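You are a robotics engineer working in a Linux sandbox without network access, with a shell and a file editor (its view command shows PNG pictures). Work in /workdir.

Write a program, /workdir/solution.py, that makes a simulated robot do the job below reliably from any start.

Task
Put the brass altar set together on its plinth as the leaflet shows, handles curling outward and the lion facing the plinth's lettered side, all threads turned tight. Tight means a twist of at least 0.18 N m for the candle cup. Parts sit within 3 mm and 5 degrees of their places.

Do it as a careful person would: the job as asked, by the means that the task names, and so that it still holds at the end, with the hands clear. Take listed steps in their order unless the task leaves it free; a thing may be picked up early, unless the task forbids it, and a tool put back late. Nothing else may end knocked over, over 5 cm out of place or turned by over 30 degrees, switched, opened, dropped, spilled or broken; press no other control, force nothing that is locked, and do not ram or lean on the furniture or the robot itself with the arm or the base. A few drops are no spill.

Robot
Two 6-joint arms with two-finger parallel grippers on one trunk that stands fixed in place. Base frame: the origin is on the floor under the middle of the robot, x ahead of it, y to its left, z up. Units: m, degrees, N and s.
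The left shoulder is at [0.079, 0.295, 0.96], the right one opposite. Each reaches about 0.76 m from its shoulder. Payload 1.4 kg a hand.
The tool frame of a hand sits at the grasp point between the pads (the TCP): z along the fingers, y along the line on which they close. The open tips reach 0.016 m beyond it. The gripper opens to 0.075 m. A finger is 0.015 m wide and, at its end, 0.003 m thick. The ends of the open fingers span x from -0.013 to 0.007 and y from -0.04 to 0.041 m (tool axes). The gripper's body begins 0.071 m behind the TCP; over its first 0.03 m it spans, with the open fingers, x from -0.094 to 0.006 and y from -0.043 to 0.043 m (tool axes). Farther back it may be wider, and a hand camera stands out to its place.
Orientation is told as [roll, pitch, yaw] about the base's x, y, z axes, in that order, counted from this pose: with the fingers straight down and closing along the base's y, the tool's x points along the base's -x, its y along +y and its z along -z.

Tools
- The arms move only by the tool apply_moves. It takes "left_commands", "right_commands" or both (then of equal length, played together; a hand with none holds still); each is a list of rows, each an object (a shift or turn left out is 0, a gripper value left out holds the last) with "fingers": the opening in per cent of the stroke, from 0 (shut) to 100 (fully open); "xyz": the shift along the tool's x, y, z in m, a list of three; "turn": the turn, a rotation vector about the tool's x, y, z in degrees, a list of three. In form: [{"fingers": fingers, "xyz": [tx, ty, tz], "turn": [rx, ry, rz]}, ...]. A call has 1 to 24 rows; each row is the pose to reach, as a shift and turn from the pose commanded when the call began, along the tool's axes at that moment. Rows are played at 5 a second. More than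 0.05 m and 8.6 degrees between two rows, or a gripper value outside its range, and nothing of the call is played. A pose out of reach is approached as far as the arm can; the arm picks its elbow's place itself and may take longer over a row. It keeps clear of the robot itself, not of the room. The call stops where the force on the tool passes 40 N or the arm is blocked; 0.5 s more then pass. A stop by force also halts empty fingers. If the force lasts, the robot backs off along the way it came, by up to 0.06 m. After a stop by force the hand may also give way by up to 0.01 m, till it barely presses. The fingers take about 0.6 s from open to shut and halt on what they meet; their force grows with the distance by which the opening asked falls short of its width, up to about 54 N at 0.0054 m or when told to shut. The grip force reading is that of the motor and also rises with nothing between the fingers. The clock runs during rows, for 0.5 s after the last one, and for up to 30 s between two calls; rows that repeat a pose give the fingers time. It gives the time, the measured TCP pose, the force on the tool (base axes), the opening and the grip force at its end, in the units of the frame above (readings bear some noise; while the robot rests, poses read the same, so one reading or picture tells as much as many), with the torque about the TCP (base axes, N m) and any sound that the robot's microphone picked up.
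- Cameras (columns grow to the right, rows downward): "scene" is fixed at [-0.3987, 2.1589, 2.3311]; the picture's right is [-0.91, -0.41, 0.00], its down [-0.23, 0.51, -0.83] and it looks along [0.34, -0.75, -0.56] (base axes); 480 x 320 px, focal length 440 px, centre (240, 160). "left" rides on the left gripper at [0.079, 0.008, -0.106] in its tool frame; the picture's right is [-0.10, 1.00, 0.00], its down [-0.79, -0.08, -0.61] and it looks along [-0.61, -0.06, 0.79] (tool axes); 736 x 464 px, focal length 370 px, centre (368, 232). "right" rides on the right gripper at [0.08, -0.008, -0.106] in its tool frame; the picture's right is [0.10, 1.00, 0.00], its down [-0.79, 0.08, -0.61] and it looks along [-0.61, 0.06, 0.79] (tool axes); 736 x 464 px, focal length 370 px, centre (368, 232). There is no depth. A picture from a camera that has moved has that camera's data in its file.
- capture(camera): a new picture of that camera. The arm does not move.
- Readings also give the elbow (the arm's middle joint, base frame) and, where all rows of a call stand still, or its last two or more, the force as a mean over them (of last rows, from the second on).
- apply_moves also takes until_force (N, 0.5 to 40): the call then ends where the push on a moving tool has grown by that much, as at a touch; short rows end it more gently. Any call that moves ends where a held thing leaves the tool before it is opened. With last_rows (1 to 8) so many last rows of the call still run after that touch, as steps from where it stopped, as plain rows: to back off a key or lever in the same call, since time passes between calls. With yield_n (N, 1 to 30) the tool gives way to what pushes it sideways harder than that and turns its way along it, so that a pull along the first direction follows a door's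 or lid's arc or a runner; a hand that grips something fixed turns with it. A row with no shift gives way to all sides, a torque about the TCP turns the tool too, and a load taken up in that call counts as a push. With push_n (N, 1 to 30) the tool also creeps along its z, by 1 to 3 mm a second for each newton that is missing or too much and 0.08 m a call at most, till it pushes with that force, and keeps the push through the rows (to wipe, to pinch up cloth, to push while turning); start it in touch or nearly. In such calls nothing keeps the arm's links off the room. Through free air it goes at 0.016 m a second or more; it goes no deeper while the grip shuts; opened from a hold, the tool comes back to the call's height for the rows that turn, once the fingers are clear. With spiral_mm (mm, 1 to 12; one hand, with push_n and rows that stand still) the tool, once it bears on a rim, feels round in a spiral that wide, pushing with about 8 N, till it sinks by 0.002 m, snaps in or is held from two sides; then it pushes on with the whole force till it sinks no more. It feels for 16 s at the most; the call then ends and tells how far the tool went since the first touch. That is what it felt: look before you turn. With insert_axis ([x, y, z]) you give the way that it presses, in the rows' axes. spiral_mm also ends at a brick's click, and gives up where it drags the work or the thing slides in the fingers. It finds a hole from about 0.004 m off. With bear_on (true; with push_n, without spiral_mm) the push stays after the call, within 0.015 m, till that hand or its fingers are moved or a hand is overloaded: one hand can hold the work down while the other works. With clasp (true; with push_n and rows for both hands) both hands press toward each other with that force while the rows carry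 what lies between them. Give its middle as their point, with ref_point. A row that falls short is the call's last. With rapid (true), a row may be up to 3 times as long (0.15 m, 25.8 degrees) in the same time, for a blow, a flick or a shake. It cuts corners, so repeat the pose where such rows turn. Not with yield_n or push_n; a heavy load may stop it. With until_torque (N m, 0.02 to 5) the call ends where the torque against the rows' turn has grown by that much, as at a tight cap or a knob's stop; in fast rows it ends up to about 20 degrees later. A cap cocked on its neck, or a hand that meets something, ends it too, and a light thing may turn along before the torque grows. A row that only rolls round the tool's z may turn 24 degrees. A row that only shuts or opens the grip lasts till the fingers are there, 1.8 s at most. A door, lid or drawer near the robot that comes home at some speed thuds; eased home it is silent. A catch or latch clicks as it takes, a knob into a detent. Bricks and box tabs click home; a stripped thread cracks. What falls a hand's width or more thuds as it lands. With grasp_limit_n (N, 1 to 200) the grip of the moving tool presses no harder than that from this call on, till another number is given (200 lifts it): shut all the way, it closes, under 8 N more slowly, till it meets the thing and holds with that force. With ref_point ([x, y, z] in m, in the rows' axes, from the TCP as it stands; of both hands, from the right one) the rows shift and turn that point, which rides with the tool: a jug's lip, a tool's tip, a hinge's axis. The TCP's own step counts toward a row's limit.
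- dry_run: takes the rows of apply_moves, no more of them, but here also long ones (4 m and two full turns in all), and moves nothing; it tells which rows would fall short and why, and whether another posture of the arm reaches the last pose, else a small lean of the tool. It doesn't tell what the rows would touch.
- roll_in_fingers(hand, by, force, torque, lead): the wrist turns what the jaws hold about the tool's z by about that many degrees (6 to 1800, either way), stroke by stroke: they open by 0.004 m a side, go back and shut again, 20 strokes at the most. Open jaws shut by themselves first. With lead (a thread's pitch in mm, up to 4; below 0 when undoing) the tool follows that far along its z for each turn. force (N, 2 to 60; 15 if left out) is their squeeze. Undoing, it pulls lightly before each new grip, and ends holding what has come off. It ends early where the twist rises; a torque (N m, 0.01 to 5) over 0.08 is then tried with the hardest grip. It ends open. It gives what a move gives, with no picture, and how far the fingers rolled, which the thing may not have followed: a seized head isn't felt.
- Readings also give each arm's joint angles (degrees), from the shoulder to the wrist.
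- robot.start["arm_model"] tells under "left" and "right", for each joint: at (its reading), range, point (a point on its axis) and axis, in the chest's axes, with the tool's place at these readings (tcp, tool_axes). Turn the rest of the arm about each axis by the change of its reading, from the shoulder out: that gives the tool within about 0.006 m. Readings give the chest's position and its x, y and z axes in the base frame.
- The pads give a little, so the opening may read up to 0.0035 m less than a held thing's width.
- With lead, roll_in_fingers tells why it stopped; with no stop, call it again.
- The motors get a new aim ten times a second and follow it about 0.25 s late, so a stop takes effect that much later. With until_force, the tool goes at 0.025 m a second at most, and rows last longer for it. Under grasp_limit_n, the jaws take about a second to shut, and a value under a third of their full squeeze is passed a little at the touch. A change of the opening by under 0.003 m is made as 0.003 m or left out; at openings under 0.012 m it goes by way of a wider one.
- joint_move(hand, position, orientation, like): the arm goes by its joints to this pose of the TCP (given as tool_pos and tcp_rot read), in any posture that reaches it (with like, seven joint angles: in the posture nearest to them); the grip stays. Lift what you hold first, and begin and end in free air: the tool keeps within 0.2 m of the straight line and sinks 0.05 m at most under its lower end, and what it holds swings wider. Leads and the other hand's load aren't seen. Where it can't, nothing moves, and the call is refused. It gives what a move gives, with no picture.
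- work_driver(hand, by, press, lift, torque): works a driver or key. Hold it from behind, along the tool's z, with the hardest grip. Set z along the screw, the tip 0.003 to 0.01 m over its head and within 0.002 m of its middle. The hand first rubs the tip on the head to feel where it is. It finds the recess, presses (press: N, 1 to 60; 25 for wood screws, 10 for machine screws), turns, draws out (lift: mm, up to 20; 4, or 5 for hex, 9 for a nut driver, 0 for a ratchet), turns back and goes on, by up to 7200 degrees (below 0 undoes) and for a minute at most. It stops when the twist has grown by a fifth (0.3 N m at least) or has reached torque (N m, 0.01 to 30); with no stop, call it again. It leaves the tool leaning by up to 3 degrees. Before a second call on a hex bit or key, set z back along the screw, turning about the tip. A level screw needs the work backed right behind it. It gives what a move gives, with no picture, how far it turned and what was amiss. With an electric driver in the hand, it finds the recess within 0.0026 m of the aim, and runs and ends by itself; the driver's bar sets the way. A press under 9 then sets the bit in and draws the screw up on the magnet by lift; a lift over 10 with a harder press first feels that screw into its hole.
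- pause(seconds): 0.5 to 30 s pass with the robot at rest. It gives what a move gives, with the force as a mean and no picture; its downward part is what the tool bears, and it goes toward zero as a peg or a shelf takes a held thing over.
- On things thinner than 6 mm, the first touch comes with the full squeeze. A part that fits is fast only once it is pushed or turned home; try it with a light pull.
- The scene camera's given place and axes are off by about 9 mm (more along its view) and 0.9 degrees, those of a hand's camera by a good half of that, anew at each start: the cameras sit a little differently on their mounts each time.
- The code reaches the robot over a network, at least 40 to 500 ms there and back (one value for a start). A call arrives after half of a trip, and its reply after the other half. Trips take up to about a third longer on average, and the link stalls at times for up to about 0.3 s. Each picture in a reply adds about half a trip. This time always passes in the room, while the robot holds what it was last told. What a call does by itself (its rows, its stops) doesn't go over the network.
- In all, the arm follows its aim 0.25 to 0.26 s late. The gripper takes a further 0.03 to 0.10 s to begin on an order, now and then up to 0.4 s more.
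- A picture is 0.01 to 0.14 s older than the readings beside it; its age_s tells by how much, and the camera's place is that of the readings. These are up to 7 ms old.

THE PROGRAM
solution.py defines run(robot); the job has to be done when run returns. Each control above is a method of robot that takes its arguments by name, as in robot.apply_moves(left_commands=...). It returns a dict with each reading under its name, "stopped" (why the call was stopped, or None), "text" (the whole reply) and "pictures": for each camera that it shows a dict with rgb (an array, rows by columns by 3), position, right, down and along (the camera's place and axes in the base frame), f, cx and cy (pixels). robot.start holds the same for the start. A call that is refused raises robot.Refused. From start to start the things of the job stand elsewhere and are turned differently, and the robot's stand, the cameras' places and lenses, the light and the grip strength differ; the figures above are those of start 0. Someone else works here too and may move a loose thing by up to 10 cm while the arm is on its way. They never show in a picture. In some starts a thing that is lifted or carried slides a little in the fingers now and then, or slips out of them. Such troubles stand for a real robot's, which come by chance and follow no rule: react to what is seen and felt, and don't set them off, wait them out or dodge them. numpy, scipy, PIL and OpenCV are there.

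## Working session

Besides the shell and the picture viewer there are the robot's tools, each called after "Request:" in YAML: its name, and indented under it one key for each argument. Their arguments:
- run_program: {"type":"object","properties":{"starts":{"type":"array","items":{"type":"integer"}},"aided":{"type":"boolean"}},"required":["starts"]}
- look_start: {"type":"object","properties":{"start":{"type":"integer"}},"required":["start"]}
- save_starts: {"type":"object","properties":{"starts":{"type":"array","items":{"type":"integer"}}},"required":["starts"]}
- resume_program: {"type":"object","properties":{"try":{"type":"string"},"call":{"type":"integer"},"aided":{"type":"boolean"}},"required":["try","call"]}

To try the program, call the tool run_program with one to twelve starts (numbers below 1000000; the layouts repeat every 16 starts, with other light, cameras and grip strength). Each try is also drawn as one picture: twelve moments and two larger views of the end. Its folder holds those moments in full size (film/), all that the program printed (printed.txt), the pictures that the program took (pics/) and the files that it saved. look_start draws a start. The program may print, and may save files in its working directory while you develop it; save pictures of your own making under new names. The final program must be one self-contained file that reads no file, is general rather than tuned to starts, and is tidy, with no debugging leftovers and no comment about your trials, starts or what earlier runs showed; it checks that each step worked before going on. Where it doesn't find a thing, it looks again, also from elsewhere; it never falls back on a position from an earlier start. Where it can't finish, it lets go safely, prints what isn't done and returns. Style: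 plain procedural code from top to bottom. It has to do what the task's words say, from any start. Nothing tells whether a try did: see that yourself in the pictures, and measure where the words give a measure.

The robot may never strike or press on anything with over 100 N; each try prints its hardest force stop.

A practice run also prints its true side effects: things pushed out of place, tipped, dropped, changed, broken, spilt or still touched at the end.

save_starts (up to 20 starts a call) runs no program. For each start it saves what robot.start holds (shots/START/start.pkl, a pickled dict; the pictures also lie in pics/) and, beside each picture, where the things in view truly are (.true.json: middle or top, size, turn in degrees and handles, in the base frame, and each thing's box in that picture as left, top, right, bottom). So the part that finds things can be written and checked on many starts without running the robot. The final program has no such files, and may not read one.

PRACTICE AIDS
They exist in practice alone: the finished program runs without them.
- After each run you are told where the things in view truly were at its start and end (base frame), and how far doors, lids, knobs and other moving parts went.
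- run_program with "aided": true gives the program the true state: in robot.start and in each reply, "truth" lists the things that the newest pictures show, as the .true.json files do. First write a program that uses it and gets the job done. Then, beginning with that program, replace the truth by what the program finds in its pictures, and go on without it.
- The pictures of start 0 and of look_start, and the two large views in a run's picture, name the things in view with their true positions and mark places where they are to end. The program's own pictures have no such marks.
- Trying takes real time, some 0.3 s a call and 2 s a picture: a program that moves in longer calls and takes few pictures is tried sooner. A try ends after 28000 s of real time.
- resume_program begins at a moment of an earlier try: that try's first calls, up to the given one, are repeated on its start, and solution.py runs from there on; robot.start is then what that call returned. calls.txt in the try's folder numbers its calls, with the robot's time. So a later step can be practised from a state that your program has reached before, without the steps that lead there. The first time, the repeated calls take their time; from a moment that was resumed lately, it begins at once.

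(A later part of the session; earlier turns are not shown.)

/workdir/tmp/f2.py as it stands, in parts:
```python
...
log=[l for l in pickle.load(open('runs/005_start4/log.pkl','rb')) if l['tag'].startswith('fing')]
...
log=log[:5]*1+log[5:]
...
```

```bash
cd /workdir && cat dev/p1_geometry.py dev/p3_vision.py
```

```text
import cv2
import numpy as np
from scipy.ndimage import map_coordinates
from scipy.spatial.transform import Rotation

# ---------------------------------------------------------------- geometry

MM = 0.001
UP = np.array([0.0, 0.0, 1.0])


def unit(v):
    v = np.asarray(v, float)
    return v / (np.linalg.norm(v, axis=-1, keepdims=True) + 1e-12)


def pose(R=np.eye(3), p=(0, 0, 0)):
    T = np.eye(4)
    T[:3, :3], T[:3, 3] = R, p
    return T


def shift(x=0.0, y=0.0, z=0.0):
    return pose(p=(x, y, z))


def turn(axis, degrees):
    """A rotation about x, y or z as a pose."""
    i, j = {"x": (1, 2), "y": (2, 0), "z": (0, 1)}[axis]
    c, s = np.cos(np.radians(degrees)), np.sin(np.radians(degrees))
    T = np.eye(4)
    T[i, i], T[i, j], T[j, i], T[j, j] = c, -s, s, c
    return T


def inverse(T):
    return pose(T[:3, :3].T, -T[:3, :3].T @ T[:3, 3])


def apply(T, points):
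    return np.asarray(points) @ T[:3, :3].T + T[:3, 3]


def from_twist(x):
    return pose(cv2.Rodrigues(np.array(x[3:], float))[0], x[:3])


def to_twist(T):
    return np.r_[T[:3, 3], Rotation.from_matrix(T[:3, :3]).as_rotvec()]


def gap(A, B):
    """Distance (m) and angle (degrees) between two poses."""
    x = to_twist(inverse(A) @ B)
    return np.linalg.norm(x[:3]), np.degrees(np.linalg.norm(x[3:]))


def heading(v):
    return np.degrees(np.arctan2(v[1], v[0]))


def wrap(degrees, period=360.0):
    return (degrees + period / 2) % period - period / 2


# ---------------------------------------------------------------- solids, in mm


def polygon_distance(polygon, u, v):
    """Signed distance to a polygon, negative inside."""
    best, inside = np.full(u.shape, np.inf), np.zeros(u.shape, bool)
    for a, b in zip(polygon, np.roll(polygon, -1, 0)):
        e, du, dv = b - a, u - a[0], v - a[1]
        t = np.clip((du * e[0] + dv * e[1]) / (e @ e + 1e-12), 0, 1)
        best = np.minimum(best, (du - t * e[0]) ** 2 + (dv - t * e[1]) ** 2)
        inside ^= ((a[1] > v) != (b[1] > v)) & (du < e[0] * dv / (e[1] + 1e-12))
    return np.sqrt(best) * np.where(inside, -1, 1)


def profile_distance(profile, r, z):
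    """Signed distance to a profile of (radius, height); an open one is closed inward."""
    if np.abs(profile[0] - profile[-1]).max() > 1e-9:
        profile = np.vstack([[-500, profile[0, 1]], profile, [-500, profile[-1, 1]]])
    if r.size < 50000:
        return polygon_distance(profile, r, z)
    step = max(0.25, np.sqrt(np.ptp(r) * np.ptp(z) / 60000))
    table = polygon_distance(profile, *np.meshgrid(np.arange(r.min(), r.max() + step, step),
                                                   np.arange(z.min(), z.max() + step, step), indexing="ij"))
    return map_coordinates(table, [(r - r.min()) / step, (z - z.min()) / step], order=1, mode="nearest")


def lathe(profile, T=np.eye(4), sectors=64):
    """A solid of revolution; the profile runs from the bottom round the outside."""
    profile = np.array(profile, float)
    a = np.arange(sectors) * 2 * np.pi / sectors
    r, z = profile[:, :1], profile[:, 1:]
    mesh = np.stack([r * np.cos(a), r * np.sin(a), z + 0 * a], -1)
    return dict(mesh=mesh, T=T, distance=lambda p: profile_distance(profile, np.hypot(p[:, 0], p[:, 1]), p[:, 2]))


def moulding(outline, profile, T=np.eye(4)):
    """An anticlockwise outline, widened by r at each height z of the profile."""
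    outline, profile = np.array(outline, float), np.array(profile, float)
    out = unit(np.roll(outline, -1, 0) - outline)[:, ::-1] * [1, -1]
    mitre = (out + np.roll(out, 1, 0)) / (1 + np.sum(out * np.roll(out, 1, 0), 1, keepdims=True))
    mesh = np.array([np.c_[outline + r * mitre, np.full(len(outline), z)] for r, z in profile])

    def distance(p):
        if len(outline) == 4:
            r = np.max([(p[:, :2] - a) @ n for a, n in zip(outline, out)], 0)
        else:
            r = polygon_distance(outline, p[:, 0], p[:, 1])
        return profile_distance(profile, r, p[:, 2])
    return dict(mesh=mesh, T=T, distance=distance)


def rectangle(a, b):
    return [(a, -b), (a, b), (-a, b), (-a, -b)]


def slab(bottom, top):
    return [(-0.3, bottom), (0, bottom), (0, top), (-0.3, top)]


def spheroid(centre, radius, half_length=None, axis=(0, 0, 1)):
    a = np.linspace(-np.pi / 2, np.pi / 2, 13)
    R = Rotation.align_vectors([unit(axis)], [UP])[0].as_matrix()
    return lathe(np.c_[radius * np.cos(a), (half_length or radius) * np.sin(a)], pose(R, centre), 20)


def stack(levels):
    """A solid through rectangles (z, x0, x1, y0, y1) at rising heights."""
    L = np.array(levels, float)
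    rings = [[(x1, y0, z), (x1, y1, z), (x0, y1, z), (x0, y0, z)] for z, x0, x1, y0, y1 in L]
    mesh = np.array([[np.mean(rings[0], 0)] * 4] + rings + [[np.mean(rings[-1], 0)] * 4])

    def distance(p):
        x0, x1, y0, y1 = (np.interp(p[:, 2], L[:, 0], L[:, k]) for k in (1, 2, 3, 4))
        d = np.array([np.maximum(0.75 * (x0 - p[:, 0]), p[:, 0] - x1), np.maximum(y0 - p[:, 1], p[:, 1] - y1),
                      np.maximum(L[0, 0] - p[:, 2], p[:, 2] - L[-1, 0])])
        return np.linalg.norm(np.maximum(d, 0), axis=0) + np.minimum(d.max(0), 0)
    return dict(mesh=mesh, T=np.eye(4), distance=distance)


def solids_distance(solids, points):
    return np.min([s["distance"](apply(inverse(s["T"]), points)) for s in solids] + [np.full(len(points), 1e3)], 0)


def mesh_edges(solid):
    """Start, end and the two face normals of every edge of a solid."""
    A = apply(solid["T"], solid["mesh"])
    B = np.roll(A, -1, 1)
    N = unit(np.cross(B[:-1] - A[1:], B[1:] - A[:-1]))
    rings, seams = (A[1:-1], B[1:-1], N[:-1], N[1:]), (A[:-1], A[1:], np.roll(N, 1, 1), N)
    return [np.vstack([r.reshape(-1, 3), s.reshape(-1, 3)]) for r, s in zip(rings, seams)]


def build_model(solids, step=1.0):
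    """Edge samples, surface points and a distance grid of a union of solids, in metres."""
    samples = []
    for solid in solids:
        a, b, n1, n2 = mesh_edges(solid)
        count = np.ceil(np.linalg.norm(b - a, axis=1) / 1.2 - 1e-6).astype(int)
        count[np.sum(n1 * n2, 1) > 1 - 1e-7] = 0
        edge = np.repeat(np.arange(len(a)), count)
        along = (np.arange(len(edge)) - np.repeat(np.cumsum(count) - count, count) + 0.5) / count[edge]
        p = a[edge] + along[:, None] * (b - a)[edge]
        others = [s for s in solids if s is not solid]
        bare = np.maximum(*(solids_distance(others, p + 0.4 * n[edge]) for n in (n1, n2))) > 0.1
        samples.append([x[bare] for x in (p, (b - a)[edge] / count[edge, None], n1[edge], n2[edge])])
    p, piece, n1, n2 = (np.vstack(x) for x in zip(*samples))
    corners = np.vstack([apply(s["T"], s["mesh"]).reshape(-1, 3) for s in solids])
    low, high = corners.min(0) - 4 * step, corners.max(0) + 4 * step
    cells = np.stack(np.meshgrid(*(np.arange(a, b, step) for a, b in zip(low, high)), indexing="ij"), -1)
    grid = solids_distance(solids, cells.reshape(-1, 3)).reshape(cells.shape[:3])
    skin = cells[(grid <= 0.3 * step) & (grid > -0.9 * step)]
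    skin = skin[np.unique(np.floor(skin / max(3.0, 2.5 * step)), axis=0, return_index=True)[1]]
    return dict(p=p * MM, piece=piece * MM, n1=n1, n2=n2, crease=np.sum(n1 * n2, 1) < np.cos(np.radians(24)),
                grid=(grid * MM).astype(np.float32), low=low * MM, high=cells[-1, -1, -1] * MM, step=step * MM,
                skin=skin * MM)


def model_distance(model, points):
    """Distance of points (in the model's frame) from its surface."""
    near = np.clip(points, model["low"], model["high"])
    d = map_coordinates(model["grid"], ((near - model["low"]) / model["step"]).T, order=1, mode="nearest")
    beyond = np.linalg.norm(points - near, axis=1)
    return np.where(beyond > 0, np.hypot(beyond + 3 * model["step"], d - 3 * model["step"]), d)


def blocked(model, points, eye, margin):
    """Which of the points the model hides from the eye (all in the model's frame)."""
    ray = eye - points
    length = np.linalg.norm(ray, axis=1)
    ray = ray / length[:, None] + 1e-12
    a, b = (model["low"] - points) / ray, (model["high"] - points) / ray
    first, last = np.maximum(np.minimum(a, b).max(1), 0), np.minimum(np.maximum(a, b).min(1), length)
    hit = last > first
    if hit.any():
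        count = int(min(90, (last - first)[hit].max() / (1.3 * model["step"]))) + 2
        t = first[hit, None] + (last - first)[hit, None] * np.linspace(0, 1, count)
        d = model_distance(model, (points[hit, None] + t[..., None] * ray[hit, None]).reshape(-1, 3)).reshape(t.shape)
        hit[hit] = (d < np.minimum(margin, 0.1 * t) - 0.15 * MM).any(1)
    return hit
from p1_geometry import *  # DEV
from scipy.linalg import block_diag

# ---------------------------------------------------------------- the scene: a tree of frames

FRAMES = {}


def add_frame(name, parent, rel, model=None, paint=None):
    FRAMES[name] = dict(parent=parent, rel=rel, model=model, paint=paint)


def lineage(name):
    return [] if name is None else [name] + lineage(FRAMES[name]["parent"])


def world(name):
    return np.eye(4) if name is None else world(FRAMES[name]["parent"]) @ FRAMES[name]["rel"]


def put(name, T, parent=None):
    """Give a frame the world pose T; from now on it rides on the parent."""
    FRAMES[name].update(parent=parent, rel=inverse(world(parent)) @ T)


def nudged(T, x):
    """T shifted along, and turned in place about, its parent's axes."""
    return pose(from_twist(x)[:3, :3] @ T[:3, :3], T[:3, 3] + x[:3])


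def spread(x, y, z, rx, ry, rz):
    """The covariance of a pose from its spreads in mm and degrees."""
    return np.diag(np.r_[np.array([x, y, z]) * MM, np.radians([rx, ry, rz])] ** 2)


def bodies():
    return [name for name, frame in FRAMES.items() if frame["model"] is not None]


# ---------------------------------------------------------------- pictures


def ramp(x, a, b):
    return np.clip((x - a) / (b - a), 0, 1)


def log_colour(rgb):
    soft = cv2.GaussianBlur(rgb.astype(np.float32), (0, 0), 0.7) + 6
    return np.log(soft[..., 0] / soft[..., 1]), np.log(soft[..., 1] / soft[..., 2]), soft[..., 1]


def make_view(rgb, camera, lens):
    """Edge channels, and for each material how much each pixel looks like it."""
    red, yellow, light = log_colour(rgb)
    gripper = np.s_[425:, 290:450]
    red, yellow = red - np.median(red[gripper]), yellow - np.median(yellow[gripper])
    hue, depth = np.degrees(np.arctan2(yellow, red)), np.hypot(red, yellow)
    gleam = ramp(light, 170, 225) * ramp(yellow, 0.04, 0.12)
    paints = dict(
        brass=np.maximum(ramp(hue, 36, 50) * ramp(hue, 135, 115) * ramp(yellow, 0.2, 0.32), gleam),
        copper=ramp(hue, 18, 28) * ramp(hue, 58, 48) * ramp(depth, 0.2, 0.35),
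        wood=ramp(hue, -40, -15) * ramp(hue, 42, 28) * ramp(red, 0.03, 0.13),
        grey=ramp(depth, 0.16, 0.08) * ramp(light, 170, 140))
    f = rgb.astype(np.float32)
    tone = np.dstack([f @ np.float32([0.35, 0.5, 0.15]), f[..., 0] - f[..., 1], 0.7 * (f[..., 1] - f[..., 2])])
    grain = np.median(np.linalg.norm(np.diff(cv2.blur(tone[:400], (1, 3)), axis=1), axis=2))
    return dict(rgb=rgb, camera=camera, lens=lens, tone=tone, faint=3 + 1.5 * grain,
                paints={k: v.astype(np.float32) for k, v in paints.items()})


def project(lens, points):
    return points[..., :2] / np.maximum(points[..., 2:], 1e-3) * lens[0] + lens[1:]


def pixel_ray(lens, u):
    u = np.asarray(u, float)
    return unit(np.concatenate([(u - lens[1:]) / lens[0], np.ones(u.shape[:-1] + (1,))], -1))


def sample(image, u, kind=cv2.INTER_LINEAR):
    u = u.astype(np.float32)
    return cv2.remap(image, u[..., 0], u[..., 1], kind, borderMode=cv2.BORDER_REPLICATE)


def outline(view, name, spacing=2.5, scene=None):
    """The visible edge points of a body: place on it, pixel, normal, and whether it is an outer edge."""
    model, lens, to_camera = FRAMES[name]["model"], view["lens"], inverse(world(view["camera"]))
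    W = world(name)
    T = to_camera @ W
    eye = inverse(T)[:3, 3]
    facing1, facing2 = (np.einsum("ij,ij->i", model[n], eye - model["p"]) > 0 for n in ("n1", "n2"))
    i = np.nonzero((facing1 != facing2) | (model["crease"] & facing1))[0]
    q = apply(T, model["p"][i])
    u = project(lens, q)
    along = project(lens, q + model["piece"][i] @ T[:3, :3].T) - u
    length = np.linalg.norm(along, axis=1) * ((q[:, 2] > 0.03) & (u > 4).all(1) & (u < [731, 459]).all(1))
    if length.sum() < 10 * spacing:
        return None
    k = np.unique(np.searchsorted(np.cumsum(length), np.arange(0.5, length.sum(), spacing)))
    i, q, u, normal = i[k], q[k], u[k], unit(along[k])[:, ::-1] * [1, -1]
    outward = (model["n1"][i] + model["n2"][i]) @ T[:3, :3].T
    normal *= np.sign(np.sum((project(lens, q + 1e-4 * outward) - u) * normal, 1, keepdims=True) + 1e-12)
    front = unit(model["n1"][i] * facing1[i, None] + model["n2"][i] * facing2[i, None])
    seen, outer = ~blocked(model, model["p"][i] + 0.25 * MM * front, eye, 0), facing1[i] != facing2[i]
    past = pixel_ray(lens, u + 2.0 * normal) * 0.9
    for other in bodies() if scene is None else scene:
        back = inverse(to_camera @ world(other))
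        if other != name and seen.any():
            margin = 0.3 * MM if other in lineage(name) or name in lineage(other) else 1.2 * MM
            lifted = q[seen] + 0.25 * MM * front[seen] @ T[:3, :3].T
            seen[seen] = ~blocked(FRAMES[other]["model"], apply(back, lifted), back[:3, 3], margin)
        if FRAMES[other]["paint"] == FRAMES[name]["paint"] and (seen & outer).any():
            outer[seen & outer] = ~blocked(FRAMES[other]["model"], apply(back, past[seen & outer]), back[:3, 3], 0)
    if seen.sum() < 6:
        return None
    return dict(index=i[seen], p=model["p"][i[seen]], u=u[seen], normal=normal[seen], outer=outer[seen],
                share=seen.mean())


def edge_candidates(view, name, line, reach):
    """Offsets and weights of the picture's edges along the normal of each outline point."""
    s = np.arange(-reach - 2.5, reach + 2.6, 0.5)
    track = line["u"][:, None] + s[None, :, None] * line["normal"][:, None]
    side = 1.2 * line["normal"][:, None, ::-1] * [1, -1]
    tone = sum(sample(view["tone"], track + k * side, cv2.INTER_CUBIC) for k in (-1, 0, 1)) / 3
    slope = np.linalg.norm(tone[:, 5:-3] - tone[:, 3:-5], axis=2)
    a, b, c = slope[:, :-2], slope[:, 1:-1], slope[:, 2:]
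    peak = (b > a) & (b >= c)
    paint = sample(view["paints"][FRAMES[name]["paint"]], track)
    inside, beyond = np.maximum(paint[:, :-10], paint[:, 2:-8]), np.minimum(paint[:, 10:], paint[:, 8:-2])
    match = np.where(line["outer"][:, None], 0.06 + 0.94 * inside * (1 - beyond), 0.15 + 0.45 * inside * beyond)
    offset = s[5:-5] + 0.25 * (a - c) / np.minimum(a - 2 * b + c, -1e-6) * peak
    return offset, peak * match * b ** 3 / (b ** 3 + view["faint"] ** 3)


def pixel_motion(view, name, points, free):
    """How the pixels of a body's points move with each of the free frames (points x 2 x 6 per frame)."""
    C, X = world(view["camera"]), apply(world(name), points)
    q = apply(inverse(C), X)
    G = np.stack([np.outer(1 / q[:, 2], C[:3, k]) - np.outer(q[:, k] / q[:, 2] ** 2, C[:3, 2]) for k in (0, 1)], 1)
    G, blocks = G * view["lens"][0], []
    for frame in free:
        sign = (frame in lineage(name)) - (frame in lineage(view["camera"]))
        axes, lever = world(FRAMES[frame]["parent"])[:3, :3], X - world(frame)[:3, 3]
        blocks += [sign * G @ axes, sign * np.cross(lever[:, None], G) @ axes]
    return np.concatenate(blocks, 2)


def seek(views, names, frame, cov, tries=700, scene=None):
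    """Move a frame to where the bodies' outer edges best enclose their colours: a wide, rough search."""
    parts = []
    for view in views:
        for name in names:
            line = outline(view, name, 5.0, scene)
            if line and line["outer"].sum() > 3:
                k = line["outer"]
                parts.append((view["paints"][FRAMES[name]["paint"]], line["u"][k], line["normal"][k],
                              pixel_motion(view, name, line["p"][k], [frame])))
    if not parts:
        return 0.0
    random, mean, now, prior = np.random.default_rng(0), np.zeros(6), cov, np.linalg.inv(cov)
    motion, total = np.vstack([m.reshape(-1, 6) for *_, m in parts]), sum(len(p[1]) for p in parts)
    for _ in range(7):
        width = np.clip(0.5 * np.sqrt(np.mean(np.sum(motion @ now * motion, 1))), 1.5, 8.0)
        x = mean + random.standard_normal((tries, 6)) @ np.linalg.cholesky(now).T
        x[0], score = mean, 0.0
        for paint, u, normal, m in parts:
            soft = cv2.GaussianBlur(paint, (0, 0), 0.6 * width)
            at = u + (x @ m.reshape(-1, 6).T).reshape(tries, -1, 2)
            score = score + (sample(soft, at - width * normal) - sample(soft, at + width * normal)).sum(1) / total
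        score = score - 0.004 * np.sum(x @ prior * x, 1)
        best = x[np.argsort(-score)[:tries // 20]]
        mean, now = best[:tries // 60].mean(0), 0.8 * np.cov(best.T) + 0.2 * now
    FRAMES[frame]["rel"] = nudged(FRAMES[frame]["rel"], mean)
    return float(score.max())


def fit(views, names, priors, widths=(4.0, 2.0, 1.2, 0.8), means=None, scene=None):
    """Fit the frames in priors (name: covariance) so that the bodies' edges lie on the pictures' edges.

    Returns the covariance of each frame, and for each camera and body the share of outer edge points
    that were found, with their number."""
    free = list(priors)
    means = {**{f: FRAMES[f]["rel"] for f in free}, **(means or {})}
    info = np.linalg.inv(block_diag(*priors.values()))
    H, found = info, {}
    for width in widths:
        rows = []
        for view in views:
            for name in names:
                line = outline(view, name, max(2.5, width), scene)
                if line:
                    J = np.einsum("ij,ijk->ik", line["normal"], pixel_motion(view, name, line["p"], free))
                    rows.append((J, *edge_candidates(view, name, line, int(3 * width) + 1), line["outer"], view, name))
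        if not rows:
            break
        J, offset, weight = (np.vstack([row[k] for row in rows]) for k in range(3))
        x0 = np.concatenate([np.r_[(FRAMES[f]["rel"] - means[f])[:3, 3],
                                   to_twist(FRAMES[f]["rel"] @ inverse(means[f]))[3:]] for f in free])
        x = np.zeros(len(x0))
        for _ in range(8):
            belief = weight * np.exp(-0.5 * ((offset - (J @ x)[:, None]) / width) ** 2)
            total = belief.sum(1)
            aim, trust = (belief * offset).sum(1) / (total + 1e-9), total / (total + 0.25) / (1.5 * width) ** 2
            H = J.T @ (J * trust[:, None]) + info
            x = np.linalg.solve(H, J.T @ (trust * aim) - info @ x0)
        for k, f in enumerate(free):
            FRAMES[f]["rel"] = nudged(FRAMES[f]["rel"], x[6 * k:6 * k + 6])
        found = {}
        for J, offset, weight, outer, view, name in rows:
            hit = (weight * (np.abs(offset - (J @ x)[:, None]) < 1.3)).max(1) > np.where(outer, 0.3, 0.2)
            found[view["camera"], name] = (hit[outer].mean() if outer.any() else 0.0, int(outer.sum()), hit.mean())
    C = np.linalg.inv(H)
    return {f: C[6 * k:6 * k + 6, 6 * k:6 * k + 6] for k, f in enumerate(free)}, found
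```

```bash
cd /workdir && cat dev/shapes.py dev/shapefit.py dev/kin.py dev/explore.py; cat solution.py
```

```text
from p1_geometry import *
from scipy.interpolate import CubicSpline
def smooth(pts,n=3):
    pts=np.array(pts,float); t=np.arange(len(pts))
    return [tuple(x) for x in CubicSpline(t,pts,bc_type='natural')(np.linspace(0,len(pts)-1,n*(len(pts)-1)+1))]
PAR={}
def plinth(P):
    A=np.radians(np.arange(0,91,18));s=[moulding(rectangle(P['l'],P['w']),[(-5,P['b']),(0,P['b'])]+[(P['c']*(np.cos(a)-1),P['h']-P['c']*(1-np.sin(a))) for a in A]+[(-5,P['h'])])];r=[]
    for k in (-1,1):
        s.append(moulding(rectangle(P['fo'],P['fo']),[(-1,P['h']),(0,P['h']),(0,P['ft']),(P['fi']-P['fo'],P['ft']),(P['fb']-P['fo'],P['fz']),(P['fb']-P['fo'],P['h']),(-1,P['h'])],shift(k*P['fx'])))
    for a in (-90,30,150):
        r.append(lathe([(P['ro']-1,P['h']),(P['ro'],P['h']),(P['ro'],P['rt']),(P['ri'],P['rt']),(P['rb'],P['rz']),(P['rb'],P['h']),(P['ro']-1,P['h'])],turn('z',a)@shift(P['rr']),40))
    return dict(plinth=(s,'wood',1.2),rings=(r,'brass',0.8))
PAR['plinth']=dict(l=174.77,w=54.81,c=2.07,b=3.96,h=27.00,fo=30.83,ft=33.60,fi=27.62,fb=25.71,fz=31.29,fx=130.00,ro=12.08,rt=32.71,ri=8.93,rb=6.82,rz=29.76,rr=32.01)
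def finger(P):
    Z=[-64,-48,-32,-16,-6,2,P['zt']]
    def L(side): return [(z,P[f'b{k}'],P['f']+P['fs']*z/50,P[f'i{k}'],P[f'{side}{k}'] if k<3 else P[f'o{k}']) for k,z in enumerate(Z)]
    return dict(fa=([stack(L('o'))],'grey',1.0),fb=([stack([(z,a,b,-d,-c) for z,a,b,c,d in L('p')])],'grey',1.0))
PAR['finger']=dict(zt=10,f=6,fs=0,**{f'b{k}':v for k,v in enumerate([-90,-66,-46,-31,-21,-13,-4])},**{f'i{k}':v for k,v in enumerate([4,3.5,2.5,1.3,0.6,0,0])},
   **{f'o{k}':v for k,v in enumerate([23,21,14,7.5,4.7,3.2,2])},**{f'p{k}':v for k,v in enumerate([23,19,13])})
BODY=[stack([(-90,-94,6,-45,45),(-57,-94,6,-45,45)])]
"""dev: fit shape parameters, lens and per-view poses"""
import sys; sys.path.insert(0,'/workdir/dev'); sys.path.insert(0,'/workdir/tmp')
import os; os.environ['OPENBLAS_NUM_THREADS']='1'
from p3_vision import *
import kin, pickle, json, shapes
from truth import truth
from scipy.spatial import cKDTree
np.set_printoptions(precision=2,suppress=True,linewidth=160)
LENS={'left':np.array([370.1,367.5,231.5]),'right':np.array([370.1,367.5,231.5])}
FM={}; BODY=build_model([stack([(-90,-94,12,-70,70),(-60,-94,12,-70,70)])],2)
def fingers(l):
    if not FM:
        for n,(s,paint,step) in shapes.finger(shapes.PAR['finger']).items(): FM[n]=build_model(s,step)
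    add_frame('hand','cam',inverse(l.get('mount',kin.CAM[l['hand']]))); o=l['read'][l['hand']+'_opening']/2
    add_frame('fa','hand',shift(0,o),FM['fa'],'grey'); add_frame('fb','hand',shift(0,-o),FM['fb'],'grey')
def stage(l,M):
    FRAMES.clear(); add_frame('cam',None,np.eye(4)); add_frame('obj',None,l['T'])
    if 'fa' in M:
        o=l['read'][l['hand']+'_opening']/2
        add_frame('fa','obj',shift(0,o),*M['fa']); add_frame('fb','obj',shift(0,-o),*M['fb']); add_frame('body','obj',np.eye(4),BODY,'grey')
    else:
        fingers(l)
        for n,(m,paint) in M.items(): add_frame(n,'obj',np.eye(4),m,paint)
    l['view']['lens']=l.get('lens',LENS[l['hand']])
def models(fn,P): return {n:(build_model(s,step),paint) for n,(s,paint,step) in fn(P).items()}
def prep(l,W):
    l['view']=make_view(l['pic']['rgb'],'cam',LENS[l['hand']]); l['T']=inverse(kin.campose(l['pic']))@W
def locate(l,M,wide=True,sd=(3,3,3,2.5,2.5,2.5)):
    stage(l,M); T0=l['T']
    if wide:
        seek([l['view']],list(M),'cam',spread(*sd)); seek([l['view']],list(M),'cam',spread(*sd)/6)
    _,f=fit([l['view']],list(M),{'cam':spread(8,8,8,3,3,3)},(3,2,1.2,.8,.8))
    l['T']=inverse(world('cam'))@world('obj'); l['q']=min([f.get(('cam',n),(1,))[0] for n in M]); return l['q']
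def shape_jac(fn,P,keys,M):
    def E(P): return {n:[np.vstack(x) for x in zip(*[mesh_edges(s)[:2] for s in v[0]])] for n,v in fn(P).items()}
    E0=E(P); Es=[E({**P,k:P[k]+0.01}) for k in keys]; out={}
    for name,(a,b) in E0.items():
        n=np.maximum(1,np.ceil(np.linalg.norm(b-a,axis=1)/1.2-1e-6).astype(int)); e=np.repeat(np.arange(len(a)),n)
        t=((np.arange(len(e))-np.repeat(np.cumsum(n)-n,n)+.5)/n[e])[:,None]
        j=cKDTree(a[e]+t*(b-a)[e]).query(M[name][0]['p']/MM)[1]; e=e[j]; t=t[j]
        out[name]=np.array([((x[name][0]-a)[e]*(1-t)+(x[name][1]-b)[e]*t)/0.01*MM for x in Es]).reshape(len(keys),len(e),3)
    return out
def solve(views,fn,P,keys,sig=(1,.8,.7),lens=False,psd=1.0,rotsd=2,shared=None,tsd=10):
    P=dict(P); grp=[shared(l) if shared else i for i,l in enumerate(views)]; G=sorted(set(grp)); grp=[G.index(g) for g in grp]
    for sg in sig:
        M=models(fn,P); SJ=shape_jac(fn,P,keys,M); nk=len(keys); N=nk+6+6*len(G); blocks=[]
        for vi,l in enumerate(views):
            stage(l,M); v=l['view']
            for n in M:
                line=outline(v,n)
                if not line: continue
                s,w=edge_candidates(v,n,line,int(3*sg+1)); Jp=np.einsum('ij,ijk->ik',line['normal'],pixel_motion(v,n,line['p'],['obj']))
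                J=np.zeros((len(s),N)); J[:,nk+6+6*grp[vi]:nk+12+6*grp[vi]]=Jp
                J[:,:nk]=np.einsum('kij,ij->ik',SJ[n][:,line['index']],Jp[:,:3]@l['T'][:3,:3])
                if lens: k=nk+3*(l['hand']=='right'); J[:,k]=np.sum((line['u']-v['lens'][1:])*line['normal'],1)/v['lens'][0]; J[:,k+1:k+3]=line['normal']
                blocks.append((J,s,w,vi))
        J,s,w=(np.vstack([b[k] for b in blocks]) for k in range(3)); vid=np.concatenate([np.full(len(b[0]),b[3]) for b in blocks])
        sd=np.r_[[psd]*nk,[5,3,3]*2,np.tile([tsd*MM]*3+[np.radians(rotsd)]*3,len(G))]; x=np.zeros(N)
        for it in range(10):
            q=w*np.exp(-.5*((s-(J@x)[:,None])/sg)**2); W=q.sum(1); tgt=(q*s).sum(1)/(W+1e-9); W=W/(W+0.25)/(2*sg*sg)
            H=J.T@(J*W[:,None])+np.diag(sd**-2.); x=np.linalg.solve(H,J.T@(W*tgt))
        for k,d in zip(keys,x): P[k]+=d
        LENS['left']+=x[nk:nk+3]; LENS['right']+=x[nk+3:nk+6]
        for vi,l in enumerate(views):
            l['T']=nudged(l['T'],x[nk+6+6*grp[vi]:nk+12+6*grp[vi]]); k=vid==vi; l['q']=(W[k]*2*sg*sg).mean() if k.any() else 0
    print('dict('+','.join(f'{k}={v:.2f}' for k,v in P.items())+')'); print('loose:',[k for k,c in zip(keys,np.sqrt(np.diag(np.linalg.inv(H)))) if c>0.25])
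    print('rms %.3f'%np.sqrt(np.sum(W*(tgt-J@x)**2)/W.sum()),'q %.2f'%np.mean([l['q'] for l in views]),LENS if lens else '')
    return P,models(fn,P)
def draw(view,names,size=(470,470),tag='',focus=None,gamma=1.0):
    L={n:outline(view,n) for n in names}; L={n:x for n,x in L.items() if x}; w,h=size
    F=[x['u'] for n,x in L.items() if focus is None or n in focus]
    u=np.vstack(F) if F else np.array([[0,0],[736,464]]); c=(u.min(0)+u.max(0))/2; s=min(w/(np.ptp(u[:,0])+16),h/(np.ptp(u[:,1])+16))
    A=np.array([[-s,0,w/2+s*c[0]],[0,-s,h/2+s*c[1]]]); im=cv2.warpAffine(view['rgb'][:,:,::-1].copy(),A,(w,h),flags=cv2.INTER_CUBIC)
    if gamma!=1: im=(255*(im/255.)**gamma).astype(np.uint8)
    for x in L.values():
        for (a,b),o in zip(x['u']@A[:,:2].T+A[:,2],x['outer']): cv2.circle(im,(int(a*8),int(b*8)),7,(255,255,0) if o else (255,80,255),-1,cv2.LINE_AA,3)
    cv2.putText(im,tag,(4,14),0,0.5,(0,255,255),1); return im
def sheet(ims,out,cols):
    ims=list(ims)
    while len(ims)%cols: ims.append(np.zeros_like(ims[0]))
    cv2.imwrite(out,np.vstack([np.hstack(ims[r:r+cols]) for r in range(0,len(ims),cols)]))
def overlay(views,M,out='/workdir/tmp/m.png',cols=4,size=(470,470),gamma=1.0):
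    ims=[]
    for l in views: stage(l,M); ims.append(draw(l['view'],list(M),size,l['tag']+' %.2f'%l.get('q',0),gamma=gamma))
    sheet(ims,out,cols)
import numpy as np
from scipy.spatial.transform import Rotation as Rot
np.set_printoptions(precision=4,suppress=True,linewidth=160)
R0=np.diag([-1.,1,-1])
SIDE={'left':1,'right':-1}
def pose(R=np.eye(3),p=(0,0,0)):
    T=np.eye(4);T[:3,:3]=R;T[:3,3]=p;return T
def inv(T):
    return pose(T[:3,:3].T,-T[:3,:3].T@T[:3,3])
def rot(axis,deg):
    v={'x':(1,0,0),'y':(0,1,0),'z':(0,0,1)}.get(axis) if isinstance(axis,str) else axis
    v=np.array(v,float);return Rot.from_rotvec(v/np.linalg.norm(v)*np.radians(deg)).as_matrix()
def unit(v):
    v=np.asarray(v,float);return v/np.linalg.norm(v)
def tool(r,h):
    return pose(Rot.from_euler('xyz',r[h+'_tcp_rot'],degrees=True).as_matrix()@R0,r[h+'_tool_pos'])
def rpy(T):
    return Rot.from_matrix(T[:3,:3]@R0).as_euler('xyz',degrees=True).tolist()
def campose(P):
    R=np.array([P['right'],P['down'],P['along']]).T
    return pose(Rot.from_matrix(R).as_matrix(),P['position'])
def ik(h,T):
    """joint angles (deg, 6) and the margin to limits; nan if out of reach"""
    s=SIDE[h];R=T[:3,:3]
    W=T[:3,3]-0.1663*R[:,2]-0.044*R[:,0]-np.array([0.06,0.3*s,0.96])
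    a=np.arctan2(W[1],W[0]);r=np.hypot(W[0],W[1])-0.02
    L=rot('z',-np.degrees(a))@R
    z=L[:,2]
    yaw=np.arcsin(np.clip(z[1],-1,1));phi=np.arctan2(-z[2],z[0])
    M=(rot('y',np.degrees(phi))@rot('z',np.degrees(yaw))).T@L
    roll=np.arctan2(M[2,1],M[1,1])
    wx,wz=r-0.074*np.cos(phi),W[2]+0.074*np.sin(phi)
    d=np.hypot(wx,wz);l1,l2=0.264,np.hypot(0.245,0.06)
    if d>l1+l2: return None
    j2=np.arctan2(wx,wz)-np.arccos(np.clip((l1*l1+d*d-l2*l2)/(2*l1*d),-1,1))
    j4=np.pi-np.arccos(np.clip((l1*l1+l2*l2-d*d)/(2*l1*l2),-1,1))+np.arctan2(0.06,0.245)
    j5=phi-(j2+j4-np.pi/2)
    return np.degrees([-s*a,j2,j4,j5,np.pi/2+s*yaw,-s*roll])
LIM=np.array([[-148,173],[-88,118],[20,175],[-88,88],[2,178],[-118,118]])
def margin(h,T):
    q=ik(h,T)
    if q is None: return -99
    return np.minimum(q-LIM[:,0],LIM[:,1]-q).min()
CAM={'left':pose(Rot.from_matrix(np.array([[-0.098,0.9952,0.0007],np.cross([-0.6093,-0.0606,0.7906],[-0.098,0.9952,0.0007]),[-0.6093,-0.0606,0.7906]]).T).as_matrix(),[0.080,0.008,-0.1065]),
     'right':pose(Rot.from_matrix(np.array([[0.0965,0.9953,0.0],np.cross([-0.6093,0.059,0.7908],[0.0965,0.9953,0]),[-0.6093,0.059,0.7908]]).T).as_matrix(),[0.080,-0.008,-0.1065])}
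def toolR(az,tilt,roll):
    """fingers lean by tilt from straight down toward azimuth az, then roll about them"""
    return rot('z',az)@rot('y',-tilt)@R0@rot('z',roll)
def lookpose(h,R,target,dist,px=(368,110)):
    ray=CAM[h][:3,:3]@unit([(px[0]-368)/370,(px[1]-232)/370,1])
    return pose(R,np.array(target)-R@(CAM[h][:3,3]+dist*ray))
if __name__=='__main__':
    import pickle
    for s in [0,1,5]:
        d=pickle.load(open(f'/workdir/shots/{s}/start.pkl','rb'))
        for h in SIDE: print(ik(h,tool(d,h)),d[h+'_joint angles'])
    print(ik('left',pose(Rot.from_euler('xyz',[0.0, -50.2, -0.1],degrees=True).as_matrix()@R0,[0.6505, 0.1909, 0.9816])),[12.5, 41.4, 0.0, 59.7, 29.4, 99.4, 8.0])
import sys,pickle
sys.path.insert(0,'/workdir/dev'); sys.path.insert(0,'/workdir/tmp')
from kin import *
from truth import truth
def box(x0,x1,y0,y1,z0,z1,st=0.012):
    g=[np.linspace(a,b,max(2,int((b-a)/st)+2)) for a,b in ((x0,x1),(y0,y1),(z0,z1))]
    return np.array(np.meshgrid(*g)).reshape(3,-1).T
HAND=np.vstack([box(-0.013,0.007,-0.045,0.045,-0.02,0.016),box(-0.05,0.01,-0.06,0.06,-0.07,-0.02),box(-0.094,0.01,-0.06,0.06,-0.2,-0.07),box(0.05,0.115,-0.03,0.03,-0.145,-0.085)])
def clear(T,things):
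    P=HAND@T[:3,:3].T+T[:3,3]
    c=P[:,2].min()-0.74
    for t in things:
        top=t['foot_top_z'][1]
        L=(P-t['centre'])@rot('z',t['yaw'])
        s=np.array(t['size'])/2
        if t['tilt']>30: s[:2]=s.max()
        d=np.maximum(np.c_[np.abs(L[:,:2])-s[:2],P[:,2]-top],0)
        c=min(c,np.linalg.norm(d,axis=1).min())
    return c
def plan(h,target,dist,az,el,things,px=(368,105)):
    want=-np.array([np.cos(np.radians(el))*np.cos(np.radians(az)),np.cos(np.radians(el))*np.sin(np.radians(az)),np.sin(np.radians(el))])
    ray=CAM[h][:3,:3]@unit([(px[0]-368)/370,(px[1]-232)/370,1])
    Rb=Rot.align_vectors([want],[ray])[0].as_matrix()
    best=None
    for sp in range(0,360,10):
        T=lookpose(h,rot(want,sp)@Rb,target,dist,px)
        m=margin(h,T)
        if m<5: continue
        c=clear(T,things)
        if c<0.02: continue
        sc=min(m,25)+min(c,0.04)*500
        if best is None or sc>best[0]: best=(sc,T)
    return None if best is None else best[1]
class Rig:
    def __init__(s,robot): s.robot=robot; s.r=robot.start; s.log=[]
    def jm(s,h,T):
        s.r=s.robot.joint_move(hand=h,position=T[:3,3].tolist(),orientation=rpy(T))
    def lin(s,h,T,fingers=None,**kw):
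        D=inv(tool(s.r,h))@T
        rv=Rot.from_matrix(D[:3,:3]).as_rotvec(degrees=True)
        n=int(max(1,np.ceil(np.linalg.norm(D[:3,3])/kw.pop('step',0.03)),np.ceil(np.linalg.norm(rv)/8)))
        n=min(n,24)
        rows=[dict(xyz=(D[:3,3]*(i+1)/n).tolist(),turn=(rv*(i+1)/n).tolist()) for i in range(n)]
        if fingers is not None:
            for r in rows: r['fingers']=fingers
        s.r=s.robot.apply_moves(**{h+'_commands':rows},**kw); return s.r
    def fingers(s,h,v,**kw):
        s.r=s.robot.apply_moves(**{h+'_commands':[dict(fingers=v)]*3},**kw); return s.r
    def hop(s,h,T):
        A=tool(s.r,h).copy()
        if A[2,3]<0.93:
            A[2,3]=0.93
            s.lin(h,A)
        B=T.copy(); B[2,3]=max(B[2,3],0.93)
        if margin(h,B)<0: B[:3,3]-=0.04*unit(np.r_[B[:2,3]-[0.06,0.3*SIDE[h]],0])
        s.jm(h,B); s.lin(h,T)
    def shot(s,h,tag):
        s.r=s.robot.pause(seconds=0.5)
        r=s.robot.capture(camera=h)
        s.log.append(dict(tag=tag,hand=h,pic=r['pictures'][h],read={k:v for k,v in s.r.items() if k not in('pictures','text')}))
    def save(s): pickle.dump(s.log,open('log.pkl','wb'))
import sys
sys.path.insert(0,'/workdir/dev')
from explore import *
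def run(robot):
    g=Rig(robot)
    th=truth(4)+[dict(name='leaflet',centre=[0.8,0.1,0.87],size=[0.4,0.2,0.27],yaw=-90,tilt=0,foot_top_z=[0.74,1.0])]
    th.append(dict(name='block',centre=[0.345,0.14,0.75],size=[0.12,0.04,0.02],yaw=-90,tilt=0,foot_top_z=[0.74,0.77]))
    park={'left':pose(R0,[0.2,0.5,1.0]),'right':pose(R0,[0.2,-0.5,1.0])}
    g.jm('left',pose(R0,[0.36,0.15,0.97]))
    # right camera looks at the left hand
    g.jm('right',pose(toolR(90,45,0),[0.36,-0.06,1.05]))
    for yaw,f in ((0,100),(0,0),(-45,100),(-90,100),(-90,0),(-90,50),(45,100),(90,100)):
        g.jm('left',pose(rot('z',yaw)@R0,np.array([0.38,0.17,0.93])-rot('z',yaw)@[0.02,0,0]))
        g.fingers('left',f)
        g.shot('right',f'hand_{yaw}_{f}')
    g.jm('right',park['right'])
    g.jm('left',pose(R0,[0.36,0.5,0.97]))
    for f in (100,70,40,15,0):
        g.fingers('left',f); g.shot('left',f'fing_{f}')
    g.fingers('left',100)
    rng=np.random.default_rng(0)
    for h in ('left','right'):
        n=0
        while n<(30 if h=='left' else 20):
            R=toolR(rng.uniform(-90,90),rng.uniform(0,60),0)@rot('z',rng.uniform(-130,130))
            T=lookpose(h,R,[0.513,0.109+rng.uniform(-.05,.05),0.768],rng.uniform(0.17,0.35),(rng.uniform(250,480),rng.uniform(70,170)))
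            if margin(h,T)<5 or clear(T,th)<0.025: continue
            B=T.copy(); B[2,3]=max(B[2,3],0.93)
            if margin(h,B)<2: continue
            try: g.hop(h,T)
            except robot.Refused as e: print(e); continue
            g.shot(h,f'cal_{n}'); n+=1
        A=tool(g.r,h);A[2,3]=max(A[2,3],0.95); g.lin(h,A); g.jm(h,park[h])
    g.save()
```

View /workdir/start0/pics/000_scene.png

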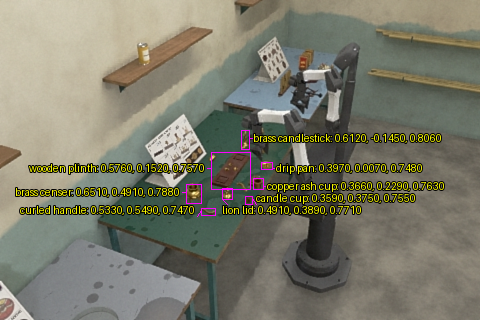

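```bash
cd /workdir && cat tmp/mont.py tmp/f2.py tmp/kinfit.py tmp/truth.py; ls runs/002_start1 runs/003_start10 runs/003_start10/pics runs/004_start4 ; python3 -c "
import pickle
L=pickle.load(open('runs/004_start4/log.pkl','rb'))
print([ (l['tag'],l['hand']) for l in L])"; cat shots/4/pics/*scene*.true.json | head -80
```

```text
import sys,cv2,numpy as np
# usage: mont.py out cols scale rot files...
out,cols,sc,rot=sys.argv[1],int(sys.argv[2]),float(sys.argv[3]),int(sys.argv[4])
ims=[]
for f in sys.argv[5:]:
    i=cv2.imread(f)
    if rot: i=i[::-1,::-1].copy()
    i=cv2.resize(i,None,fx=sc,fy=sc,interpolation=cv2.INTER_CUBIC if sc>1 else cv2.INTER_AREA)
    cv2.putText(i,f.split('/')[-1],(4,14),0,0.5,(0,255,255),1)
    ims.append(i)
h=max(i.shape[0] for i in ims); w=max(i.shape[1] for i in ims)
ims=[cv2.copyMakeBorder(i,0,h-i.shape[0],0,w-i.shape[1],0) for i in ims]
while len(ims)%cols: ims.append(np.zeros_like(ims[0]))
cv2.imwrite(out,np.vstack([np.hstack(ims[r:r+cols]) for r in range(0,len(ims),cols)]))
import sys; sys.path.insert(0,'/workdir/dev')
from shapefit import *
log=[l for l in pickle.load(open('runs/005_start4/log.pkl','rb')) if l['tag'].startswith('fing')]
for s in range(16):
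    d=pickle.load(open(f'shots/{s}/start.pkl','rb'))
    for h in ('left','right'): log.append(dict(tag=f'{s}{h}',hand=h,pic=d['pictures'][h],read=d))
fn,P=shapes.finger,shapes.PAR['finger']; M=models(fn,P)
def loc(l,wide):
    stage(l,M)
    add_frame('obj',None,np.eye(4)); put('cam',inverse(l['T']))
    if wide: seek([l['view']],list(M),'cam',spread(5,4,5,.4,.4,.4))
    _,f=fit([l['view']],list(M),{'cam':spread(6,5,6,.4,.4,.4)},(3,2,1.2,.8,.8),means={'cam':kin.CAM[l['hand']]})
    l['T']=inverse(world('cam')); l['q']=min(f['cam',n][0] for n in M)
log=log[:5]*1+log[5:]
for l in log:
    l['view']=make_view(l['pic']['rgb'],'cam',LENS['left']); l['T']=inverse(kin.CAM[l['hand']]); loc(l,True)
keys=[k for k in P if k not in('f','zt','b0')]
for rep in range(5):
    for l in log[1:5]: l['T']=log[0]['T'].copy()
    P,M=solve(log,fn,P,keys,sig=(3,2,1.5,1) if rep<2 else (1,.8,.7),shared=lambda l:'f' if l['tag'].startswith('fing') else l['tag'],psd=2,rotsd=0.1)
    for l in log[5:]: loc(l,rep<2)
X=np.array([np.r_[(inverse(l['T'])-kin.CAM[l['hand']])[:3,3]*1000,np.degrees(to_twist(inverse(l['T'])@inverse(kin.CAM[l['hand']]))[3:])] for l in log])
print(X[0],X[5+8],X[5+9]); print('mean',X[5:].mean(0),'sd',X[5:].std(0)); print(np.array([l['q'] for l in log]))
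overlay([log[0],log[2],log[4],log[8],log[11],log[26]],M,cols=3,size=(630,330),gamma=0.6)
import sys; sys.path.insert(0,'/workdir/dev')
from shapefit import *
from scipy.optimize import least_squares
log,P,_=pickle.load(open('tmp/cal4.pkl','rb'))
def chain(h,q):
    s=kin.SIDE[h]
    A=shift(0.06,0.3*s,0.96)@turn('z',-s*q[0]); B=A@shift(0.02)@turn('y',q[1]); C=B@shift(0,0,0.264)@turn('y',q[2]-90)
    D=C@shift(0.245,0,0.06)@turn('y',q[3]); E=D@shift(0.074)@turn('z',s*(q[4]-90)); F=E@turn('x',-s*q[5])
    return [A,B,C,D,E,F,F@shift(0.1663,0,-0.044)@turn('y',90)]
def grav(h,q):
    s=kin.SIDE[h]; F=chain(h,q); ax=[-s*F[0][:3,2],F[1][:3,1],F[2][:3,1],F[3][:3,1],s*F[4][:3,2],-s*F[5][:3,0]]
    ms=[(1,1.0,apply(F[1],[0,0,0.15])),(2,0.9,apply(F[2],[0.13,0,0.055])),(3,0.45,apply(F[3],[0.06,0,0.03])),(4,0.4,apply(F[4],[0.01,0,0])),(5,0.5,apply(F[5],[0.07,0,-0.005]))]
    return np.array([sum(np.cross(p-F[j][:3,3],[0,0,-9.81*m])@ax[j] for k,m,p in ms if k>=j) for j in range(6)])
for h in ('left','right'):
    V=[l for l in log if l['hand']==h]
    for i,l in enumerate(V):
        l['qq']=kin.ik(h,kin.tool(l['read'],h)); l['g']=grav(h,l['qq'])
    print(gap(chain(h,V[0]['qq'])[-1],kin.tool(V[0]['read'],h)))
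    for mode in (0,2):
        def res(x,raw=False):
            W=nudged(shift(0.513,0.109,0.74)@turn('z',-89),np.r_[x[12:15]*MM,0,0,0]); cam=nudged(kin.CAM[h],np.r_[x[6:9]*MM,np.radians(x[9:12])]); r=[]
            for l in V:
                q=l['qq']+x[:6]+(mode>0)*x[15:21]*l['g']+(mode>1)*x[21:27]*np.tanh(l['g']/0.02)
                e=to_twist(inverse(chain(h,q)[-1])@W@inverse(l['T'])@inverse(cam)); r.append(np.r_[e[:3]*1000,np.degrees(e[3:])*3])
            if raw: return np.array(r)/[1,1,1,3,3,3]
            return np.r_[np.ravel(r),x/np.r_[[5]*6,[6]*3,[1]*3,.5,.5,3,[2]*6,[1]*6]]
        x=least_squares(res,np.zeros(27),loss='soft_l1',f_scale=1.5).x
        print(h,mode,'off',x[:6],'cam',x[6:12],'pl',x[12:15],'\n   comp',x[15:21],'play',x[21:27],'\n   med|res|*1.48',np.median(np.abs(res(x,True)),0)*1.48,'max',np.abs(res(x,True)).max(0))
    for l,r in zip(V,res(x,True)):
        if np.linalg.norm(r[:3])>4: print(l['tag'],round(l['q'],2),r,l['qq'].round())
import json,glob,pickle
def truth(s):
    out={}
    for c in ['scene','left','right']:
        for t in json.load(open(f'/workdir/shots/{s}/pics/000_{c}.true.json'))['things']:
            out[(t['name'],tuple(t['centre']))]=t
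    return sorted(out.values(),key=lambda t:t['name'])
if __name__=='__main__':
  for s in range(16):
    d=pickle.load(open(f'/workdir/shots/{s}/start.pkl','rb'))
    print('== start',s,'L',d['left_tool_pos'],'R',d['right_tool_pos'],'chest',d['chest position'],'scene',d['pictures']['scene']['position'],d['pictures']['scene']['rgb'].shape,d['pictures']['left']['f'],d['pictures']['right']['f'], 'head' in d['text'])
    print('  '+'; '.join(f"{t['name'].split()[-1] if t['name']!='copper ash cup' else 'ash'} {t['centre'][0]:.3f},{t['centre'][1]:.3f},{t['centre'][2]:.3f} y{t['yaw']:.0f} t{t['tilt']}" for t in truth(s)))
runs/002_start1:
pics

runs/003_start10:
calls.txt
film
film.png
pics
printed.txt
solution.py

runs/003_start10/pics:
000_left.json
000_left.png
000_right.json
000_right.png
000_scene.json
000_scene.png
003_left.json
003_left.png
005_left.json
005_left.png
007_left.json
007_left.png
010_left.json
010_left.png
012_left.json
012_left.png
014_left.json
014_left.png

runs/004_start4:
calls.txt
film
film.png
log.pkl
pics
printed.txt
solution.py
[('censer_180_85', 'left'), ('censer_180_60', 'left'), ('censer_180_38', 'left'), ('censer_130_45', 'left'), ('censer_230_45', 'left'), ('censer_100_60', 'left'), ('censer_260_60', 'left'), ('lid_180_85', 'left'), ('lid_180_60', 'left'), ('lid_180_38', 'left'), ('lid_130_45', 'left'), ('lid_230_45', 'left'), ('lid_100_60', 'left'), ('lid_260_60', 'left'), ('ash_180_85', 'left'), ('ash_180_60', 'left'), ('ash_180_38', 'left'), ('ash_130_45', 'left'), ('ash_230_45', 'left'), ('ash_100_60', 'left'), ('ash_260_60', 'left'), ('block_180_85', 'left'), ('block_180_60', 'left'), ('block_180_38', 'left'), ('block_130_45', 'left'), ('block_230_45', 'left'), ('block_100_60', 'left'), ('block_260_60', 'left'), ('plinth_180_85', 'left'),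 ('plinth_180_60', 'left'), ('plinth_180_38', 'left'), ('plinth_130_45', 'left'), ('plinth_230_45', 'left'), ('plinth_100_60', 'left'), ('plinth_260_60', 'left'), ('candle cup_180_85', 'left'), ('candle cup_180_60', 'left'), ('candle cup_180_38', 'left'), ('candle cup_130_45', 'left'), ('candle cup_230_45', 'left'), ('candle cup_100_60', 'left'), ('candle cup_260_60', 'left'), ('handle_180_85', 'left'), ('handle_180_60', 'left'), ('handle_180_38', 'left'), ('handle_130_45', 'left'), ('handle_230_45', 'left'), ('handle_100_60', 'left'), ('handle_260_60', 'left'), ('stick_180_85', 'right'), ('stick_180_60', 'right'), ('stick_180_38', 'right'), ('stick_130_45', 'right'), ('stick_230_45', 'right'), ('stick_100_60', 'right'), ('stick_260_60', 'right'), ('pan_180_60', 'right'), ('pan_180_38', 'right'), ('pan_260_60', 'right'), ('candle cup_180_85', 'right'), ('candle cup_180_60', 'right'), ('candle cup_180_38', 'right'), ('candle cup_130_45', 'right'), ('candle cup_230_45', 'right'), ('candle cup_100_60', 'right'), ('candle cup_260_60', 'right'), ('handle_180_85', 'right'), ('handle_180_60', 'right'), ('handle_180_38', 'right'), ('handle_130_45', 'right'), ('handle_230_45', 'right'), ('handle_100_60', 'right'), ('handle_260_60', 'right')]
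{"time_s": 0.0, "things": [{"name": "wooden plinth", "centre": [0.513, 0.109, 0.757], "size": [0.35, 0.11, 0.034], "yaw": -89.0, "tilt": 0, "foot_top_z": [0.74, 0.774], "box": [199, 128, 280, 161]}, {"name": "brass censer", "centre": [0.539, 0.453, 0.788], "size": [0.114, 0.087, 0.097], "yaw": 167.0, "tilt": 0, "foot_top_z": [0.74, 0.837], "box": [158, 110, 179, 134]}, {"name": "copper ash cup", "centre": [0.332, 0.264, 0.763], "size": [0.058, 0.058, 0.046], "yaw": 176.0, "tilt": 0, "foot_top_z": [0.74, 0.786], "box": [187, 162, 202, 178]}, {"name": "lion lid", "centre": [0.386, 0.364, 0.771], "size": [0.058, 0.058, 0.063], "yaw": -177.0, "tilt": 0, "foot_top_z": [0.74, 0.803], "box": [171, 149, 184, 163]}, {"name": "curled handle", "centre": [0.337, 0.005, 0.747], "size": [0.03, 0.015, 0.083], "yaw": -13.0, "tilt": 90, "foot_top_z": [0.739, 0.755], "box": [246, 179, 267, 189]}, {"name": "brass candlestick", "centre": [0.544, -0.147, 0.806], "size": [0.05, 0.05, 0.131], "yaw": 108.0, "tilt": 0, "foot_top_z": [0.74, 0.871], "box": [289, 130, 305, 154]}, {"name": "drip pan", "centre": [0.681, -0.011, 0.748], "size": [0.072, 0.072, 0.016], "yaw": -126.0, "tilt": 0, "foot_top_z": [0.74, 0.756], "box": [263, 115, 278, 127]}, {"name": "curled handle", "centre": [0.452, -0.202, 0.747], "size": [0.03, 0.015, 0.083], "yaw": 142.0, "tilt": 90, "foot_top_z": [0.739, 0.755], "box": [299, 160, 317, 174]}, {"name": "brass candlestick", "centre": [0.534, -0.312, 0.806], "size": [0.05, 0.05, 0.131], "yaw": 158.0, "tilt": 0, "foot_top_z": [0.74, 0.871], "box": [326, 139, 348, 163]}, {"name": "drip pan", "centre": [0.698, -0.289, 0.748], "size": [0.072, 0.072, 0.016], "yaw": 59.0, "tilt": 0, "foot_top_z": [0.74, 0.756], "box": [320, 121, 335, 133]}, {"name": "candle cup", "centre": [0.412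, 0.075, 0.755], "size": [0.03, 0.03, 0.037], "yaw": -68.0, "tilt": 78, "foot_top_z": [0.737, 0.773], "box": [238, 160, 248, 167]}, {"name": "candle cup", "centre": [0.401, -0.113, 0.755], "size": [0.03, 0.03, 0.037], "yaw": 108.0, "tilt": 78, "foot_top_z": [0.737, 0.773], "box": [282, 169, 292, 177]}]}
```

```bash
cd /workdir && python3 tmp/mont.py tmp/m.png 2 1.3 1 runs/003_start10/pics/0{05,07,10,12}_left.png; cat tmp/crops.py
```

```text
import sys,pickle,cv2,numpy as np
log=pickle.load(open(sys.argv[1],'rb'))
sel=[l for l in log if any(l['tag'].startswith(k) for k in sys.argv[2].split(','))]
hw=int(sys.argv[3]); sc=float(sys.argv[4]); cols=int(sys.argv[5])
ims=[]
for l in sel:
    i=l['pic']['rgb'][0:2*hw if hw>120 else 240,368-hw:368+hw,::-1][::-1,::-1]
    i=cv2.resize(i,None,fx=sc,fy=sc,interpolation=cv2.INTER_CUBIC); cv2.putText(i,l['tag']+l['hand'][0],(4,14),0,0.5,(0,255,255),1); ims.append(i)
while len(ims)%cols: ims.append(np.zeros_like(ims[0]))
cv2.imwrite('/workdir/tmp/m.png',np.vstack([np.hstack(ims[r:r+cols]) for r in range(0,len(ims),cols)]))
```

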